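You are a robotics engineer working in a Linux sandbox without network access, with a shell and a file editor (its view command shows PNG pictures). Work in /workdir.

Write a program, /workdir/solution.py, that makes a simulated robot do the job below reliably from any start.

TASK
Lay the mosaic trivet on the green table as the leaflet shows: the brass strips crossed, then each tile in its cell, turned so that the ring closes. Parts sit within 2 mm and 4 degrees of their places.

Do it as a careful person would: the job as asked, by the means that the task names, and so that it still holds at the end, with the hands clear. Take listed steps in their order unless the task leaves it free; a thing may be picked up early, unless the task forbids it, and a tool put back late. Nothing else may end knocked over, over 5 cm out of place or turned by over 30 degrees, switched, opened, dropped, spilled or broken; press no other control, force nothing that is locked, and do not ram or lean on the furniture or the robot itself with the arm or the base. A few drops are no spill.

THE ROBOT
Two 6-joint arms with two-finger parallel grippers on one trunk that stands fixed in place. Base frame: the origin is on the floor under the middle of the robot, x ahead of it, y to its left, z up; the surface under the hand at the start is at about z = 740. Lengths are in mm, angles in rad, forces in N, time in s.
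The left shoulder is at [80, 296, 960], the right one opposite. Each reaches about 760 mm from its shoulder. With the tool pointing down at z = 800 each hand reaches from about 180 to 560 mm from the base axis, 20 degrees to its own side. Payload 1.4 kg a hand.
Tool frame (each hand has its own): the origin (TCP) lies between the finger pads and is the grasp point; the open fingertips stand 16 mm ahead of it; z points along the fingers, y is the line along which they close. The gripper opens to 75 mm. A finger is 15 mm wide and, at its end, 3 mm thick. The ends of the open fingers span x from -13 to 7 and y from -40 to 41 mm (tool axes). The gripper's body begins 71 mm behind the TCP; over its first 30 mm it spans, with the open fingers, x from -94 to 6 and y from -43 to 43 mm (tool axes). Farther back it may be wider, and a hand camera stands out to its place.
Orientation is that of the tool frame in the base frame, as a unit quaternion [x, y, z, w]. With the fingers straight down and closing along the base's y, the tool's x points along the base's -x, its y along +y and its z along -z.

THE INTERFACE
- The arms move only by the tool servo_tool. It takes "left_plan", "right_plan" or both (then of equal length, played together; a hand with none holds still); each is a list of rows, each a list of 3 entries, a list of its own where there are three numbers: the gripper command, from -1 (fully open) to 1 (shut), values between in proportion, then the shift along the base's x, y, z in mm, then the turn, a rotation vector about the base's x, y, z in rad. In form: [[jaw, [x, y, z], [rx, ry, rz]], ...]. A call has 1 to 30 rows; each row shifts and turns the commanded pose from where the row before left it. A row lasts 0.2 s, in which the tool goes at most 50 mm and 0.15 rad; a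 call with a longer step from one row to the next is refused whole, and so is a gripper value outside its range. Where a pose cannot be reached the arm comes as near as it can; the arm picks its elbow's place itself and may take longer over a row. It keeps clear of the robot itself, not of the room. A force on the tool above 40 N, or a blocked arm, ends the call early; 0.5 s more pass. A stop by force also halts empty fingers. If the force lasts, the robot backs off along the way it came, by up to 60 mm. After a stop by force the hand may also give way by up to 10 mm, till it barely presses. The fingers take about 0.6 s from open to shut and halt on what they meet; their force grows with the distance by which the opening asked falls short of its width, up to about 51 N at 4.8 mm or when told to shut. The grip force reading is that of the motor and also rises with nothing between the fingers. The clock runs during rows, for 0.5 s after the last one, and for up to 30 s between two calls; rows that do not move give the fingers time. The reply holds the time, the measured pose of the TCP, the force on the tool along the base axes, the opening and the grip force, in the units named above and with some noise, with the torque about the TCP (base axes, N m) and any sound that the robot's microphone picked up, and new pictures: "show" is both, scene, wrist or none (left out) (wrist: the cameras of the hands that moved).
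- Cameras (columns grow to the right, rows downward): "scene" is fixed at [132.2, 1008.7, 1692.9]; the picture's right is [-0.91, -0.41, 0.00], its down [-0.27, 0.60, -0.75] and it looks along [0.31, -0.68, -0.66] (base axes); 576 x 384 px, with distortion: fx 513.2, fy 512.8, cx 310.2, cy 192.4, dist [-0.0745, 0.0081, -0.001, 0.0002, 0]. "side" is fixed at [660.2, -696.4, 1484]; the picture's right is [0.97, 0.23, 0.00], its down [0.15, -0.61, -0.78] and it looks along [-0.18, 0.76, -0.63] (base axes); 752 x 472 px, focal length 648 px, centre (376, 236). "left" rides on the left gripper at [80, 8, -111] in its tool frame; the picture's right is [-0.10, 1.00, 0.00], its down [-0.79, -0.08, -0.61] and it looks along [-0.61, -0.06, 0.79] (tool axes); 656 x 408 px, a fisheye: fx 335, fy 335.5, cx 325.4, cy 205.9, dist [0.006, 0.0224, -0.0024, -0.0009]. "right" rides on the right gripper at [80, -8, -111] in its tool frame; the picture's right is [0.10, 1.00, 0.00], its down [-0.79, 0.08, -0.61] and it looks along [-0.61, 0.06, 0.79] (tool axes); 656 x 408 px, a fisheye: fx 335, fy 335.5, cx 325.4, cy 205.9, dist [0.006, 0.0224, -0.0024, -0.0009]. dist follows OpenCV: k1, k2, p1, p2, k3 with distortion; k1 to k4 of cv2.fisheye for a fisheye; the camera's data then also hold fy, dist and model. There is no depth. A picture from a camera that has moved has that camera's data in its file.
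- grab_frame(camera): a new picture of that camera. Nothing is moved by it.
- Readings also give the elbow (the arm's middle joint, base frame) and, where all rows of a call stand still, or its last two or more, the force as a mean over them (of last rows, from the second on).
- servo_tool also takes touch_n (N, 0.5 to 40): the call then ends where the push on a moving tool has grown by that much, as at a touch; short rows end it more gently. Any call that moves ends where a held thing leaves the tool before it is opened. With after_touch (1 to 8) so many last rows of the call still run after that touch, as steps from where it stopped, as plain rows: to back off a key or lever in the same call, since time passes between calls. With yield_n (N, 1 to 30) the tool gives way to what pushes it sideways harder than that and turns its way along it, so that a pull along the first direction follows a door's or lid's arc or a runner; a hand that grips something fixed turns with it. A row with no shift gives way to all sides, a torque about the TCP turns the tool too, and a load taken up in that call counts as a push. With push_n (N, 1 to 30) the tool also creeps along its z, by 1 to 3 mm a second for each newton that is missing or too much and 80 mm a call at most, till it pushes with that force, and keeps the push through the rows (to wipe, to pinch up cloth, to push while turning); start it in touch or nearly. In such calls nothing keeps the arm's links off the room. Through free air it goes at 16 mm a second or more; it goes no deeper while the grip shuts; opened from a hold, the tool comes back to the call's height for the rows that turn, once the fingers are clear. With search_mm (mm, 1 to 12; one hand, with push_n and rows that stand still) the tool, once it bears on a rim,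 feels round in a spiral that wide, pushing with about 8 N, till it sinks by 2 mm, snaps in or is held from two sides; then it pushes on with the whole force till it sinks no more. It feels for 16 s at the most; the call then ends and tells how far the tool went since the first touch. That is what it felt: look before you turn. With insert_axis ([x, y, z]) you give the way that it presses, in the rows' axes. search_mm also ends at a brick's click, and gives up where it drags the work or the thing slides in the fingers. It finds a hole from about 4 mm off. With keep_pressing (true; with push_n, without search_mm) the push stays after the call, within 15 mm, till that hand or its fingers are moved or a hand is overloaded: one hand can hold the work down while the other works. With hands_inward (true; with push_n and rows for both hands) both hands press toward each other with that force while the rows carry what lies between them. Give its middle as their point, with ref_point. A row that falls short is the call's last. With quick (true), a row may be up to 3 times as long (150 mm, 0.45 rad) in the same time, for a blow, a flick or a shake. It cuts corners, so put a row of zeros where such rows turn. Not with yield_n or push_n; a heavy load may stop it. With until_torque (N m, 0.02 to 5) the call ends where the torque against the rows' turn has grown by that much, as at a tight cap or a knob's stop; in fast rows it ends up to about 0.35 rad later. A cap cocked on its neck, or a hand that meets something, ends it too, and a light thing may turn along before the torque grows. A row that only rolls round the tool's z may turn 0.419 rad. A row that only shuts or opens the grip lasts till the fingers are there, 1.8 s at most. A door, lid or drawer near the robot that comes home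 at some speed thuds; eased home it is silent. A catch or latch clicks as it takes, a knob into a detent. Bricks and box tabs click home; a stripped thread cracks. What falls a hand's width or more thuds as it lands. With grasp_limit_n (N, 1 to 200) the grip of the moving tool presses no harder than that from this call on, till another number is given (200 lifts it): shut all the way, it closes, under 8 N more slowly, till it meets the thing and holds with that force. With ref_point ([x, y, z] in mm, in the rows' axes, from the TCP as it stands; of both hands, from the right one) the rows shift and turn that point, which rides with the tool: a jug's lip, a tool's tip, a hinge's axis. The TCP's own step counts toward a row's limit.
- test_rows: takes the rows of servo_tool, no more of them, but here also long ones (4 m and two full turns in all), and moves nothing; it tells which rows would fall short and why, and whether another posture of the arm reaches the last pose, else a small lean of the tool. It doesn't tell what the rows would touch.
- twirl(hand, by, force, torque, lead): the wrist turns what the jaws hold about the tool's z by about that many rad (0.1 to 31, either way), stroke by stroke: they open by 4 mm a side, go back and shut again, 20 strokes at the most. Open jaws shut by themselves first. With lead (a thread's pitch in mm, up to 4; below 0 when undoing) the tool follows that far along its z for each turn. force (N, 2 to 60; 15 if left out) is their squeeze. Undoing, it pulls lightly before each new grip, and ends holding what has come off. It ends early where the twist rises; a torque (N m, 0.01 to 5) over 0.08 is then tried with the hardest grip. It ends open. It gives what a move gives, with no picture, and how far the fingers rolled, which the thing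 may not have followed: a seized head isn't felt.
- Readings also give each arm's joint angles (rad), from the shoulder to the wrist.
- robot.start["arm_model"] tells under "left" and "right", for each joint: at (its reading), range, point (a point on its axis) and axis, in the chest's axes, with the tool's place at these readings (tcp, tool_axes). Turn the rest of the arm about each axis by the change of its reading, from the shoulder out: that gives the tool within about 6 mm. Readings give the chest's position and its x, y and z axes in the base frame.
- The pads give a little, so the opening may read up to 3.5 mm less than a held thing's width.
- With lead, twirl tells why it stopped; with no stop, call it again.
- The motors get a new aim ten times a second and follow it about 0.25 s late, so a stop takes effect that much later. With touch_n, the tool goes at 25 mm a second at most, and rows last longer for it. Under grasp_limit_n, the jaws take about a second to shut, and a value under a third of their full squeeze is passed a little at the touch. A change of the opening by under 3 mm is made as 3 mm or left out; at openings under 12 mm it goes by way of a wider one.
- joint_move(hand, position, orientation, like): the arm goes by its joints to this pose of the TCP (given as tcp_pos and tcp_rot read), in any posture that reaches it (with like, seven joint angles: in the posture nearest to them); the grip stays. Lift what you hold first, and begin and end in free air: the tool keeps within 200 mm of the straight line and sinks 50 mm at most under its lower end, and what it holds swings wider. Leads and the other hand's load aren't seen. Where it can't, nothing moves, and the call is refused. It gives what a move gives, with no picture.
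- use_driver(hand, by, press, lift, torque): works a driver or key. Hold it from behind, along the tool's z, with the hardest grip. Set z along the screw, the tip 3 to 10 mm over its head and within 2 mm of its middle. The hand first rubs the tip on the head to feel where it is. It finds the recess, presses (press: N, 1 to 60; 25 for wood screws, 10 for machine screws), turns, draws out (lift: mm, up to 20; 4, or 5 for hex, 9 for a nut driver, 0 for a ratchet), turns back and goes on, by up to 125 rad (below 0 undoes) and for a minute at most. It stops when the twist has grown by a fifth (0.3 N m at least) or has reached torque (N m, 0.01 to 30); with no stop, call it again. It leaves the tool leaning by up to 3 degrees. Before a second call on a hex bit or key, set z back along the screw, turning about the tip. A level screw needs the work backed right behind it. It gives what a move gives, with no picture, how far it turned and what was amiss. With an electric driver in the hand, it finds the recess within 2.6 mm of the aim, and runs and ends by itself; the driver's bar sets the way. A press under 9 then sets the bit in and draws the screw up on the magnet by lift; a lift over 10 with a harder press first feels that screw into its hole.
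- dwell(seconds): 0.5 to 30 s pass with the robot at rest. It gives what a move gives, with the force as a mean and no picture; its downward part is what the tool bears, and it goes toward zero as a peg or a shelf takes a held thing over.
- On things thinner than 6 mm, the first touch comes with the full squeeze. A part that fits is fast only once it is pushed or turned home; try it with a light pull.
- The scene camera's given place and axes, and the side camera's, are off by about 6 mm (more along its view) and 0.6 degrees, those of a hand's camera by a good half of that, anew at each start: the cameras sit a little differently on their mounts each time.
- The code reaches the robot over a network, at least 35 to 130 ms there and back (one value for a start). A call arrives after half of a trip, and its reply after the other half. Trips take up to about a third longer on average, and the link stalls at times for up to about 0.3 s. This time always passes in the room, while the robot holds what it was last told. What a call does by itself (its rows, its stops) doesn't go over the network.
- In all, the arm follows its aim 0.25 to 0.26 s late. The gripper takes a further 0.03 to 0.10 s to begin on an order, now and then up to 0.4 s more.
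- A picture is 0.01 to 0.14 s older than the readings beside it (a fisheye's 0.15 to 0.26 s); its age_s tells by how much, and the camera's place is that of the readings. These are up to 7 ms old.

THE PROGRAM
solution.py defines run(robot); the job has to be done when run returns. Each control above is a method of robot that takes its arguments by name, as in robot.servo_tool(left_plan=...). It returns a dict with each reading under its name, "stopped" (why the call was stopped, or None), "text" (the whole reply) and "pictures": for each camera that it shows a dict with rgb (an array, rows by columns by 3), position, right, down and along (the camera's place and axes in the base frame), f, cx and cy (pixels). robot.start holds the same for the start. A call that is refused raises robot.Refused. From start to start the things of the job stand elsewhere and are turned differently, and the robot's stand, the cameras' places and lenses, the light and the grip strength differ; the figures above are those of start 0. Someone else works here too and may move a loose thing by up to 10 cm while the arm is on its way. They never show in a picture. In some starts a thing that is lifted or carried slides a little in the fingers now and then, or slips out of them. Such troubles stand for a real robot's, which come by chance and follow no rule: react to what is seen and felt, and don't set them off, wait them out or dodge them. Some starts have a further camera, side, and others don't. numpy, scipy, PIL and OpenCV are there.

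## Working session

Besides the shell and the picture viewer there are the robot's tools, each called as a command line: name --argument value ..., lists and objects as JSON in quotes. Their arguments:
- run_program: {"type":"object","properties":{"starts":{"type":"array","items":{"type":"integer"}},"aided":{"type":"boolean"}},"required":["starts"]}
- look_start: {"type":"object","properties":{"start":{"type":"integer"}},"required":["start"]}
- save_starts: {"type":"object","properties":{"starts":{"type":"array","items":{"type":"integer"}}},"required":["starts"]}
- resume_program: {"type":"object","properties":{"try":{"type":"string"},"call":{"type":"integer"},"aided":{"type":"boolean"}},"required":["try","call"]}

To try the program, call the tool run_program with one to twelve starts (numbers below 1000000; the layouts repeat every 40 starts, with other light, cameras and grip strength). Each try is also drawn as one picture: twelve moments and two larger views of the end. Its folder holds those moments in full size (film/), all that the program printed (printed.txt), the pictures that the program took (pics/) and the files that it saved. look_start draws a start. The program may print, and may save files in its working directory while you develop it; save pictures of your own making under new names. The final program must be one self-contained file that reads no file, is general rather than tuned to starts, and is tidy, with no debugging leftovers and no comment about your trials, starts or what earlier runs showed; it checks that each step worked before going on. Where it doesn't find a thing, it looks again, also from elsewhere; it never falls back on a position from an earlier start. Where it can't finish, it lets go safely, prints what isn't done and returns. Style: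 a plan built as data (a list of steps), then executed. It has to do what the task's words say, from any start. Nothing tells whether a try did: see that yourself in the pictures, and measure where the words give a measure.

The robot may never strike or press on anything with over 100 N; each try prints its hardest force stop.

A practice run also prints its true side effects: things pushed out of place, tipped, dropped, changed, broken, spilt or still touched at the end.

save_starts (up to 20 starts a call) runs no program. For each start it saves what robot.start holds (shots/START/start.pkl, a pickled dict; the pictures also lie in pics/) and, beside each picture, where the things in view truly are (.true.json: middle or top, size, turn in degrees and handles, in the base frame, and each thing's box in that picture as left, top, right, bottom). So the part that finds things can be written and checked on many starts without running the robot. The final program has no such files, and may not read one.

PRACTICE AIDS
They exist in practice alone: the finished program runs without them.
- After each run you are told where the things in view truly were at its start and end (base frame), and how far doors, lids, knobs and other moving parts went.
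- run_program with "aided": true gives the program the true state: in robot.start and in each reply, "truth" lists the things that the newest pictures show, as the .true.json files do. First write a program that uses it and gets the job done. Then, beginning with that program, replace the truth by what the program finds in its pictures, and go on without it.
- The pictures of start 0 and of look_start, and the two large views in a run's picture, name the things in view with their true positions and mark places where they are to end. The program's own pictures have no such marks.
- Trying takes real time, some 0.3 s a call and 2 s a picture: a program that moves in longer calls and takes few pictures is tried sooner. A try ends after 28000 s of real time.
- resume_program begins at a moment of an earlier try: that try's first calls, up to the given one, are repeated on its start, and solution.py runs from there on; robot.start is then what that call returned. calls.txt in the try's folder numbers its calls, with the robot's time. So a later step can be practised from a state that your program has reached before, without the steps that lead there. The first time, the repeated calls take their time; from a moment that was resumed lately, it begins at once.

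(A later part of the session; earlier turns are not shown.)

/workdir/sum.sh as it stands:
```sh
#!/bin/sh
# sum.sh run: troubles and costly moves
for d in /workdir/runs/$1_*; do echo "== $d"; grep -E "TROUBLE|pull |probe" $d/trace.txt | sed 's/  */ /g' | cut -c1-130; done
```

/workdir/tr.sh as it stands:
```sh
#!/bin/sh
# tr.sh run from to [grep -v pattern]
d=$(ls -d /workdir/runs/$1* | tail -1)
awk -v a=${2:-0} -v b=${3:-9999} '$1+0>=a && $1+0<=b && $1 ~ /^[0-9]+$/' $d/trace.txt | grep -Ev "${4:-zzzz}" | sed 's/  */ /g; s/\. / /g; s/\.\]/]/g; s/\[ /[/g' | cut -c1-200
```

run_program --starts '[94,44,45,46,50,51]'

```text
start 94: the program ran to its end; ended at 1250 s after 429 calls; force stops 0; side effects: none; picture: runs/042_start94/film.png
truly, at the start (base frame, mm): brass strip middle [320.0, -57.0, 745.0], turned -65.0 degrees; brass strip middle [518.0, -165.0, 745.0], turned -8.0 degrees; brass strip middle [459.0, -250.0, 753.0], turned -3.0 degrees; brass strip middle [457.0, -286.0, 753.0], turned -3.0 degrees; blue mosaic tile middle [610.0, -261.0, 746.0], turned 0.0 degrees; orange mosaic tile middle [376.0, 105.0, 746.0], turned 57.0 degrees; green mosaic tile middle [573.0, 251.0, 746.0], turned 179.0 degrees; red mosaic tile middle [485.0, -346.0, 746.0], turned -173.0 degrees; black mosaic tile middle [495.0, 110.0, 746.0], turned 22.0 degrees; teal mosaic tile middle [631.0, 170.0, 746.0], turned -75.0 degrees; yellow mosaic tile middle [640.0, -338.0, 746.0], turned 153.0 degrees; purple mosaic tile middle [665.0, -148.0, 746.0], turned -104.0 degrees; brown mosaic tile middle [223.0, 140.0, 746.0], turned 155.0 degrees; amber carafe middle [420.0, -430.0, 774.0], turned -90.0 degrees; walnut ring middle [460.0, -554.0,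 745.0], turned -86.0 degrees; grounds glass middle [515.0, -430.0, 774.0], turned -90.0 degrees
truly, at the end (base frame, mm): brass strip middle [507.0, -40.0, 757.0], turned -90.0 degrees; brass strip middle [453.0, -40.0, 757.0], turned 90.0 degrees; brass strip middle [480.0, -13.0, 757.0], turned 0.0 degrees; brass strip middle [480.0, -68.0, 757.0], turned 0.0 degrees; blue mosaic tile middle [534.0, 15.0, 758.0], turned -90.0 degrees; orange mosaic tile middle [535.0, -41.0, 758.0], turned -90.0 degrees; green mosaic tile middle [534.0, -95.0, 758.0], turned -90.0 degrees; red mosaic tile middle [480.0, 15.0, 758.0], turned -90.0 degrees; black mosaic tile middle [480.0, -40.0, 758.0], turned 0.0 degrees; teal mosaic tile middle [480.0, -94.0, 758.0], turned -90.0 degrees; yellow mosaic tile middle [426.0, 15.0, 758.0], turned -90.0 degrees; purple mosaic tile middle [427.0, -40.0, 758.0], turned -90.0 degrees; brown mosaic tile middle [427.0, -94.0, 758.0], turned -90.0 degrees; amber carafe middle [420.0, -430.0, 774.0], turned -90.0 degrees; grounds glass middle [515.0, -430.0, 774.0], turned -90.0 degrees; strip holder middle [460.0, -232.0, 747.0], turned -93.0 degrees
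teal tile: the teal tile isn't where it was
The trivet is laid.
calls 430 pictures 128 cpu 305

start 44: the program ran to its end; ended at 1188 s after 432 calls; force stops 0; side effects: none; picture: runs/042_start44/film.png
truly, at the start (base frame, mm): brass strip middle [370.0, -107.0, 745.0], turned 122.0 degrees; brass strip middle [560.0, -161.0, 753.0], turned -6.0 degrees; brass strip middle [556.0, -197.0, 753.0], turned -6.0 degrees; brass strip middle [553.0, -233.0, 753.0], turned -6.0 degrees; blue mosaic tile middle [686.0, -259.0, 746.0], turned 173.0 degrees; orange mosaic tile middle [646.0, 215.0, 746.0], turned -171.0 degrees; green mosaic tile middle [393.0, 43.0, 746.0], turned 95.0 degrees; red mosaic tile middle [434.0, -292.0, 746.0], turned 159.0 degrees; black mosaic tile middle [520.0, 160.0, 746.0], turned -44.0 degrees; teal mosaic tile middle [422.0, 156.0, 746.0], turned 100.0 degrees; yellow mosaic tile middle [706.0, -130.0, 746.0], turned 69.0 degrees; purple mosaic tile middle [629.0, 333.0, 746.0], turned 119.0 degrees; brown mosaic tile middle [501.0, 250.0, 746.0], turned 18.0 degrees; amber carafe middle [470.0, -380.0, 774.0], turned -90.0 degrees; walnut ring middle [510.0, -504.0, 745.0], turned -86.0 degrees; grounds glass middle [565.0, -380.0, 774.0], turned -90.0 degrees
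truly, at the end (base frame, mm): brass strip middle [557.0, 10.0, 757.0], turned 90.0 degrees; brass strip middle [503.0, 10.0, 757.0], turned -90.0 degrees; brass strip middle [530.0, 37.0, 757.0], turned 0.0 degrees; brass strip middle [530.0, -18.0, 757.0], turned 0.0 degrees; blue mosaic tile middle [584.0, 65.0, 758.0], turned -90.0 degrees; orange mosaic tile middle [585.0, 9.0, 758.0], turned -90.0 degrees; green mosaic tile middle [585.0, -45.0, 758.0], turned -90.0 degrees; red mosaic tile middle [530.0, 64.0, 758.0], turned -90.0 degrees; black mosaic tile middle [530.0, 10.0, 758.0], turned 0.0 degrees; teal mosaic tile middle [530.0, -44.0, 758.0], turned -90.0 degrees; yellow mosaic tile middle [476.0, 64.0, 758.0], turned -90.0 degrees; purple mosaic tile middle [476.0, 10.0, 758.0], turned -90.0 degrees; brown mosaic tile middle [476.0, -45.0, 758.0], turned -90.0 degrees; amber carafe middle [470.0, -380.0, 774.0], turned -90.0 degrees; walnut ring middle [510.0, -504.0, 745.0], turned -86.0 degrees; grounds glass middle [565.0, -380.0, 774.0], turned -90.0 degrees
The trivet is laid.
calls 433 pictures 109 cpu 270

start 45: the program ran to its end; ended at 1193 s after 413 calls; force stops 0; side effects: none; picture: runs/042_start45/film.png
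truly, at the start (base frame, mm): 
truly, at the end (base frame, mm): brass strip middle [507.0, 10.0, 757.0], turned 90.0 degrees; brass strip middle [454.0, 10.0, 757.0], turned 90.0 degrees; brass strip middle [480.0, 37.0, 757.0], turned 0.0 degrees; brass strip middle [480.0, -18.0, 757.0], turned 0.0 degrees; blue mosaic tile middle [535.0, 65.0, 758.0], turned -90.0 degrees; orange mosaic tile middle [535.0, 9.0, 758.0], turned -90.0 degrees; green mosaic tile middle [534.0, -45.0, 758.0], turned -90.0 degrees; red mosaic tile middle [480.0, 65.0, 758.0], turned -90.0 degrees; black mosaic tile middle [480.0, 10.0, 758.0], turned -180.0 degrees; teal mosaic tile middle [480.0, -44.0, 758.0], turned -90.0 degrees; yellow mosaic tile middle [425.0, 64.0, 758.0], turned -90.0 degrees; purple mosaic tile middle [426.0, 10.0, 758.0], turned -90.0 degrees; brown mosaic tile middle [426.0, -44.0, 758.0], turned -90.0 degrees; amber carafe middle [420.0, -380.0, 774.0], turned -90.0 degrees; walnut ring middle [460.0, -504.0, 745.0], turned -86.0 degrees; grounds glass middle [515.0, -380.0, 774.0], turned -90.0 degrees
239 STOPPED stopped in row 6 (left hand): the held thing left the tool; the commanded pose is now the measured one
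orange tile: stopped in row 6 (left hand): the held thing left the tool; the commanded pose is now the measured one
The trivet is laid.
calls 414 pictures 125 cpu 298

start 46: the program ran to its end; ended at 1562 s after 553 calls; force stops 0; side effects: none; picture: runs/042_start46/film.png
truly, at the start (base frame, mm): brass strip middle [478.0, -158.0, 745.0], turned -8.0 degrees; brass strip middle [492.0, -235.0, 753.0], turned -1.0 degrees; brass strip middle [491.0, -271.0, 753.0], turned -1.0 degrees; brass strip middle [491.0, -307.0, 753.0], turned -1.0 degrees; blue mosaic tile middle [699.0, -256.0, 746.0], turned 0.0 degrees; orange mosaic tile middle [784.0, 232.0, 746.0], turned -141.0 degrees; green mosaic tile middle [368.0, -62.0, 746.0], turned 79.0 degrees; red mosaic tile middle [713.0, -353.0, 746.0], turned 6.0 degrees; black mosaic tile middle [462.0, 99.0, 746.0], turned 140.0 degrees; teal mosaic tile middle [363.0, 198.0, 746.0], turned 0.0 degrees; yellow mosaic tile middle [623.0, -214.0, 746.0], turned 161.0 degrees; purple mosaic tile middle [518.0, 246.0, 746.0], turned -165.0 degrees; brown mosaic tile middle [583.0, 121.0, 746.0], turned -23.0 degrees; amber carafe middle [470.0, -430.0, 774.0], turned -90.0 degrees; walnut ring middle [510.0, -554.0, 745.0], turned -86.0 degrees; grounds glass middle [565.0, -430.0, 774.0], turned -90.0 degrees
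truly, at the end (base frame, mm): brass strip middle [503.0, -40.0, 757.0], turned -90.0 degrees; brass strip middle [557.0, -40.0, 757.0], turned 90.0 degrees; brass strip middle [530.0, -13.0, 757.0], turned 0.0 degrees; brass strip middle [530.0, -68.0, 757.0], turned 0.0 degrees; blue mosaic tile middle [584.0, 15.0, 758.0], turned -90.0 degrees; orange mosaic tile middle [585.0, -41.0, 758.0], turned -90.0 degrees; green mosaic tile middle [584.0, -95.0, 758.0], turned -90.0 degrees; red mosaic tile middle [530.0, 14.0, 758.0], turned -90.0 degrees; black mosaic tile middle [530.0, -40.0, 758.0], turned 90.0 degrees; teal mosaic tile middle [530.0, -95.0, 758.0], turned -91.0 degrees; yellow mosaic tile middle [476.0, 14.0, 758.0], turned -90.0 degrees; purple mosaic tile middle [476.0, -40.0, 758.0], turned -90.0 degrees; brown mosaic tile middle [476.0, -95.0, 758.0], turned -89.0 degrees; amber carafe middle [470.0, -430.0, 774.0], turned -90.0 degrees; strip holder middle [497.0, -252.0, 747.0], turned -91.0 degrees; grounds glass middle [565.0, -430.0, 774.0], turned -90.0 degrees
red tile: the red tile isn't in its seat
The trivet is laid.
calls 554 pictures 173 cpu 369

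start 50: the program ran to its end; ended at 1055 s after 380 calls; force stops 0; side effects: none; picture: runs/042_start50/film.png
truly, at the start (base frame, mm): brass strip middle [445.0, -183.0, 753.0], turned -2.0 degrees; brass strip middle [436.0, -337.0, 745.0], turned -1.0 degrees; brass strip middle [442.0, -255.0, 753.0], turned -2.0 degrees; brass strip middle [441.0, -291.0, 753.0], turned -2.0 degrees; blue mosaic tile middle [627.0, -234.0, 746.0], turned -18.0 degrees; orange mosaic tile middle [667.0, 145.0, 746.0], turned -104.0 degrees; green mosaic tile middle [387.0, 221.0, 746.0], turned 89.0 degrees; red mosaic tile middle [643.0, -342.0, 746.0], turned -167.0 degrees; black mosaic tile middle [306.0, -102.0, 746.0], turned 25.0 degrees; teal mosaic tile middle [312.0, 98.0, 746.0], turned -28.0 degrees; yellow mosaic tile middle [667.0, -135.0, 746.0], turned -158.0 degrees; purple mosaic tile middle [694.0, 270.0, 746.0], turned 6.0 degrees; brown mosaic tile middle [572.0, 127.0, 746.0], turned 116.0 degrees; strip holder middle [443.0, -237.0, 747.0], turned -92.0 degrees; trivet frame middle [504.0, -40.0, 751.0], turned -90.0 degrees; amber carafe middle [420.0, -430.0, 774.0], turned -90.0 degrees
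truly, at the end (base frame, mm): brass strip middle [507.0, -40.0, 757.0], turned 90.0 degrees; brass strip middle [453.0, -40.0, 757.0], turned 90.0 degrees; brass strip middle [480.0, -13.0, 757.0], turned 0.0 degrees; brass strip middle [480.0, -68.0, 757.0], turned 0.0 degrees; blue mosaic tile middle [534.0, 14.0, 758.0], turned -90.0 degrees; orange mosaic tile middle [535.0, -41.0, 758.0], turned -90.0 degrees; green mosaic tile middle [535.0, -95.0, 758.0], turned -90.0 degrees; red mosaic tile middle [479.0, 14.0, 758.0], turned -90.0 degrees; black mosaic tile middle [480.0, -40.0, 758.0], turned -90.0 degrees; teal mosaic tile middle [480.0, -95.0, 758.0], turned -90.0 degrees; yellow mosaic tile middle [426.0, 14.0, 758.0], turned -91.0 degrees; purple mosaic tile middle [426.0, -40.0, 758.0], turned -90.0 degrees; brown mosaic tile middle [426.0, -95.0, 758.0], turned -90.0 degrees; amber carafe middle [420.0, -430.0, 774.0], turned -90.0 degrees; strip holder middle [443.0, -236.0, 747.0], turned -92.0 degrees; grounds glass middle [515.0, -430.0, 774.0], turned -90.0 degrees
The trivet is laid.
calls 381 pictures 107 cpu 232

start 51: the program ran to its end; ended at 1084 s after 382 calls; force stops 0; side effects: none; picture: runs/042_start51/film.png
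truly, at the start (base frame, mm): brass strip middle [480.0, -212.0, 745.0], turned -177.0 degrees; brass strip middle [475.0, -272.0, 753.0], turned 0.0 degrees; brass strip middle [475.0, -308.0, 753.0], turned 0.0 degrees; brass strip middle [475.0, -344.0, 753.0], turned 0.0 degrees; blue mosaic tile middle [483.0, -401.0, 746.0], turned -73.0 degrees; orange mosaic tile middle [334.0, -171.0, 746.0], turned 48.0 degrees; green mosaic tile middle [552.0, 80.0, 746.0], turned 21.0 degrees; red mosaic tile middle [630.0, -353.0, 746.0], turned 97.0 degrees; black mosaic tile middle [626.0, 168.0, 746.0], turned -109.0 degrees; teal mosaic tile middle [494.0, 165.0, 746.0], turned -40.0 degrees; yellow mosaic tile middle [657.0, -190.0, 746.0], turned 179.0 degrees; purple mosaic tile middle [638.0, 68.0, 746.0], turned 75.0 degrees; brown mosaic tile middle [283.0, 60.0, 746.0], turned -102.0 degrees; amber carafe middle [420.0, -480.0, 774.0], turned -90.0 degrees; walnut ring middle [460.0, -604.0, 745.0], turned -86.0 degrees; grounds glass middle [515.0, -480.0, 774.0], turned -90.0 degrees
truly, at the end (base frame, mm): brass strip middle [453.0, -90.0, 757.0], turned -90.0 degrees; brass strip middle [507.0, -90.0, 757.0], turned 90.0 degrees; brass strip middle [480.0, -63.0, 757.0], turned 0.0 degrees; brass strip middle [480.0, -118.0, 757.0], turned 0.0 degrees; blue mosaic tile middle [535.0, -35.0, 758.0], turned -90.0 degrees; orange mosaic tile middle [535.0, -91.0, 758.0], turned -90.0 degrees; green mosaic tile middle [535.0, -145.0, 758.0], turned -90.0 degrees; red mosaic tile middle [480.0, -36.0, 758.0], turned -90.0 degrees; black mosaic tile middle [480.0, -90.0, 758.0], turned -90.0 degrees; teal mosaic tile middle [480.0, -144.0, 758.0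], turned -90.0 degrees; yellow mosaic tile middle [425.0, -36.0, 758.0], turned -90.0 degrees; purple mosaic tile middle [426.0, -90.0, 758.0], turned -90.0 degrees; brown mosaic tile middle [427.0, -145.0, 758.0], turned -90.0 degrees; amber carafe middle [420.0, -480.0, 774.0], turned -90.0 degrees; strip holder middle [475.0, -287.0, 747.0], turned -90.0 degrees; grounds glass middle [515.0, -480.0, 774.0], turned -90.0 degrees
The trivet is laid.
calls 383 pictures 105 cpu 262
```

```bash
cd /workdir; ./sum.sh 042; wc -l src/*.py
```

```text
== /workdir/runs/042_start44
== /workdir/runs/042_start45
239 TROUBLE stopped in row 6 (left hand): the held thing left the tool; the commanded pose is now the measured one 
== /workdir/runs/042_start46
 42 pull orange tile left [792.6 236.4 744.5] [-52.8 -28.5 0. ]
 49 pull orange tile left [755. 217.5 746.4] [-57.4 -17.5 0. ]
330 TROUBLE the red tile isn't in its seat 
== /workdir/runs/042_start50
== /workdir/runs/042_start51
== /workdir/runs/042_start94
207 TROUBLE the teal tile isn't where it was 
   324 src/p1_model.py
   201 src/p2_vision.py
   122 src/p3_arm.py
   447 src/p4_world.py
   345 src/p5_planner.py
   123 src/p6_motion.py
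   679 src/p7_job.py
  2241 total
```

```bash
cd /workdir; ./tr.sh 042_start46 300 380 'xxxx' | cut -c1-220 | head -120
```

```text
300 width 48.9
303 held sup 0.85 vis 0.81 [-2.9 -0 -1.4] [-0.1 0.9 -0.2]
303 frame sup 0.76 vis 0.50 chi 1.0
304 glide [-0 3 16 -3 7 -1] [-3.6 3.1 -6.2] [-0 -0 -1 -1 0 -1]
305 frame sup 0.83 vis 0.57 chi 0.3
305 align [-5.1 -2.9 -6.3 0.3]
306 glide [1 -2 8 -2 6 -1] [-1.4 1.1 -1.5] [-0 -2 -9 1 -4 -0]
306 align [-1.3 -1.4 -1.5 0 ]
307 glide [-0 -3 -8 5 0 1] [1.5 -0.7 3.3] [-0 -1 -12 2 -6 0]
307 went lead [4.2 -3.3 6.2] [3.5 -2.6 10.3] [-4.6 -4.7 0.1] [-1 1] 48.9
308 glide [-2 -18 -3 -3 -5 -1] [4.6 -2.2 10.6] [-0 -1 -12 2 -6 0]
308 went lead [2.1 0.4 7 ] [2 0.5 7.9] [-0.9 -1.2 -0 ] [-1 1] 48.9
311 held sup 0.76 vis 0.81 [-0.8 0 -0.5] [-0.1 -0.2 0 ]
311 frame sup 0.82 vis 0.54 chi 0.5
312 glide [-1 2 -5 5 0 -2] [0.5 0.4 0.1] [-0 -1 -12 2 -6 0]
313 frame sup 0.86 vis 0.53 chi 0.2
313 align [-0 0.2 0.6 -0.1]
314 glide [-1 -5 2 -6 -5 2] [1.2 -1.2 2.4] [-0 -2 -11 0 -6 0]
314 went lead [3.9 -3.9 5.3] [3.2 -3.2 9.5] [-5 -4.8 0 ] [-1 1] 48.9
315 glide [-2 -15 -4 -4 -4 -1] [4.6 -2.1 9.2] [-0 -2 -11 0 -6 0]
315 went lead [2.1 0.5 5.7] [1.9 0.6 6.6] [-0.8 -1.1 0 ] [-1 1] 48.9
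319 frame sup 0.89 vis 0.72 chi 0.6
319 SEAT sup 0.62 vis 0.86 [2.7 1.4 5.6] [-0.6 -0.8 1 ] [1.9 3.3 6.2]
322 frame sup 0.84 vis 0.80 chi 1.8
322 SEAT sup 0.29 vis 0.74 [1.1 1.8 4.6] [-1.9 0.2 -0.6] [2.3 1.3 5.5]
324 frame sup 0.82 vis 0.42 chi 2.8
324 SEAT sup 0.50 vis 1.00 [0.7 0.3 2.6] [1.2 -7.7 -1 ] [0.9 2.3 6.5]
326 frame sup 0.80 vis 0.80 chi 0.4
326 SEAT sup 0.54 vis 0.86 [-0.5 1.2 5.9] [0.1 -0.3 -0.1] [1.3 0.5 6.1]
328 frame sup 0.84 vis 0.78 chi 1.4
328 raised sup 0.80 vis 0.87 [6.3 4.3 7.3] [-0.5 0.1 -0.1]
330 frame sup 0.72 vis 0.42 chi 2.7
330 raised sup 0.85 vis 1.00 [3.4 8 8.5] [4.2 0.9 0.2]
330 TROUBLE the red tile isn't in its seat 
349 frame sup 0.83 vis 0.90 chi 0.2
349 frame sup 0.87 vis 0.90 chi 0.5
349 frame sup 0.85 vis 0.84 chi 1.6
349 frame sup 0.79 vis 0.70 chi 2.8
349 frame sup 0.81 vis 0.48 chi 0.9
349 frame sup 0.77 vis 0.32 chi 7.2
349 frame sup 0.81 vis 0.43 chi 1.4
349 frame again True [531.6 -40.6 752.1] 0.01762991338190224
349 strip? 0.01 0.31 0.30 [608.2 -151.1 754 ] [[30, 29], [26, 22]]
349 strip? 0.01 0.28 0.32 [765.8 192.2 753.1] [[32, 25], [13, 20]]
349 strip? 0.00 0.28 0.18 [625.8 -202.3 753.8] [[18, 17], [14, 12]]
349 strip? 0.02 0.27 0.59 [841.2 -136.6 748.6] [[30, 34], [59, 40]]
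349 strips []
349 tiles {'black': [533.0, -40.0, 764.0], 'orange': [713.0, 214.0, 744.0], 'red': [537.0, 27.0, 764.0], 'purple': [478.0, -41.0, 761.0], 'teal': [530.0, -93.0, 762.0], 'green': [370.0, -61.0, 742.0],
349 errors [array([-2., 7., -4., 27., 6., 50., 6., 3., 1]), array([-1., -1., 0., 37., -5., -12., 9., -1., -2])]
349 move red tile left cost 8.7 True lean 30 back 0 twist 0 from [537 27] to [532 13]
353 part sup 0.72 vis 1.00 [-5.5 1.2 5.2] [0.8 -1.9 0.6]
355 glide [-2 -6 27 -13 0 -4] [-2.7 2.5 -4.3] [-0 -0 -0 0 -0 0]
356 part sup 0.70 vis 1.00 [-1.3 0.9 0.7] [-0.2 0.1 0.1]
356 align [-3.8 -1.9 -4 -0.2]
357 width 48.9
360 held sup 0.80 vis 0.77 [-3.5 0 -1.9] [-0.2 0.4 -0.1]
360 frame sup 0.90 vis 0.55 chi 2.2
361 glide [-1 5 13 0 4 -0] [-3.8 3.4 -6.6] [0 2 -8 4 -0 1]
362 frame sup 0.87 vis 0.56 chi 0.7
362 align [-4.2 -4.1 -5.8 0.2]
363 glide [1 -2 0 4 -0 -1] [-0.9 -0.2 0.7] [1 -1 -15 3 -2 1]
363 align [0.1 -0.9 0.8 -0.1]
364 glide [0 -1 -2 0 1 0] [0.7 -0.3 1.2] [1 -0 -15 2 -2 2]
364 went lead [3.2 -2.9 4.1] [2.5 -2.2 8 ] [-4.5 -4.7 0 ] [-1 1] 48.9
365 glide [0 -20 2 -4 0 4] [3.3 -2 10 ] [1 -0 -15 2 -2 2]
365 went lead [0.7 0.7 6.5] [0.7 0.9 7.2] [-0.6 -1 0.2] [-1 1] 48.9
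368 held sup 0.86 vis 0.78 [-0.2 -0.1 -0.2] [0.6 -1.6 -0.8]
368 frame sup 0.83 vis 0.56 chi 1.1
369 glide [1 -0 7 -3 4 1] [-1.3 0.9 -1.9] [1 -0 -15 2 -2 2]
370 frame sup 0.86 vis 0.55 chi 0.5
370 align [-1.4 -1.8 -1.6 0 ]
371 glide [-2 -7 -5 11 1 -2] [0.9 0.9 4.4] [1 -0 -17 3 -3 1]
371 went lead [3.4 -1.6 7.4] [2.7 -1 11.3] [-4.5 -4.6 0 ] [-1 1] 48.9
372 glide [-2 -18 -5 -0 1 1] [4.8 -1.3 10.7] [1 -0 -17 3 -3 1]
372 went lead [2.2 1.4 7.1] [2.2 1.5 7.9] [-0.6 -1.2 0.1] [-1 1] 48.9
375 held sup 0.75 vis 0.78 [-0.9 -0.3 -0.5] [0.6 -0.3 -1 ]
375 frame sup 0.82 vis 0.56 chi 0.4
376 glide [1 0 2 1 2 3] [-0.9 0.2 -0.8] [1 -0 -17 3 -3 1]
377 frame sup 0.90 vis 0.54 chi 0.3
377 align [-0.1 -1.4 -0.2 0.1]
378 glide [2 -8 3 2 2 3] [-0.6 -1 3 ] [0 -0 -17 2 -4 1]
378 went lead [1.9 -3.5 6 ] [1.2 -2.8 9.9] [-4.5 -4.6 0 ] [-1 1] 48.9
379 glide [1 -21 2 -2 -3 3] [2.6 -2.7 10.2] [0 -0 -17 2 -4 1]
379 went lead [-0.1 0 6.8] [-0.2 0.1 7.5] [-0.7 -0.9 0.1] [-1 1] 48.9
```

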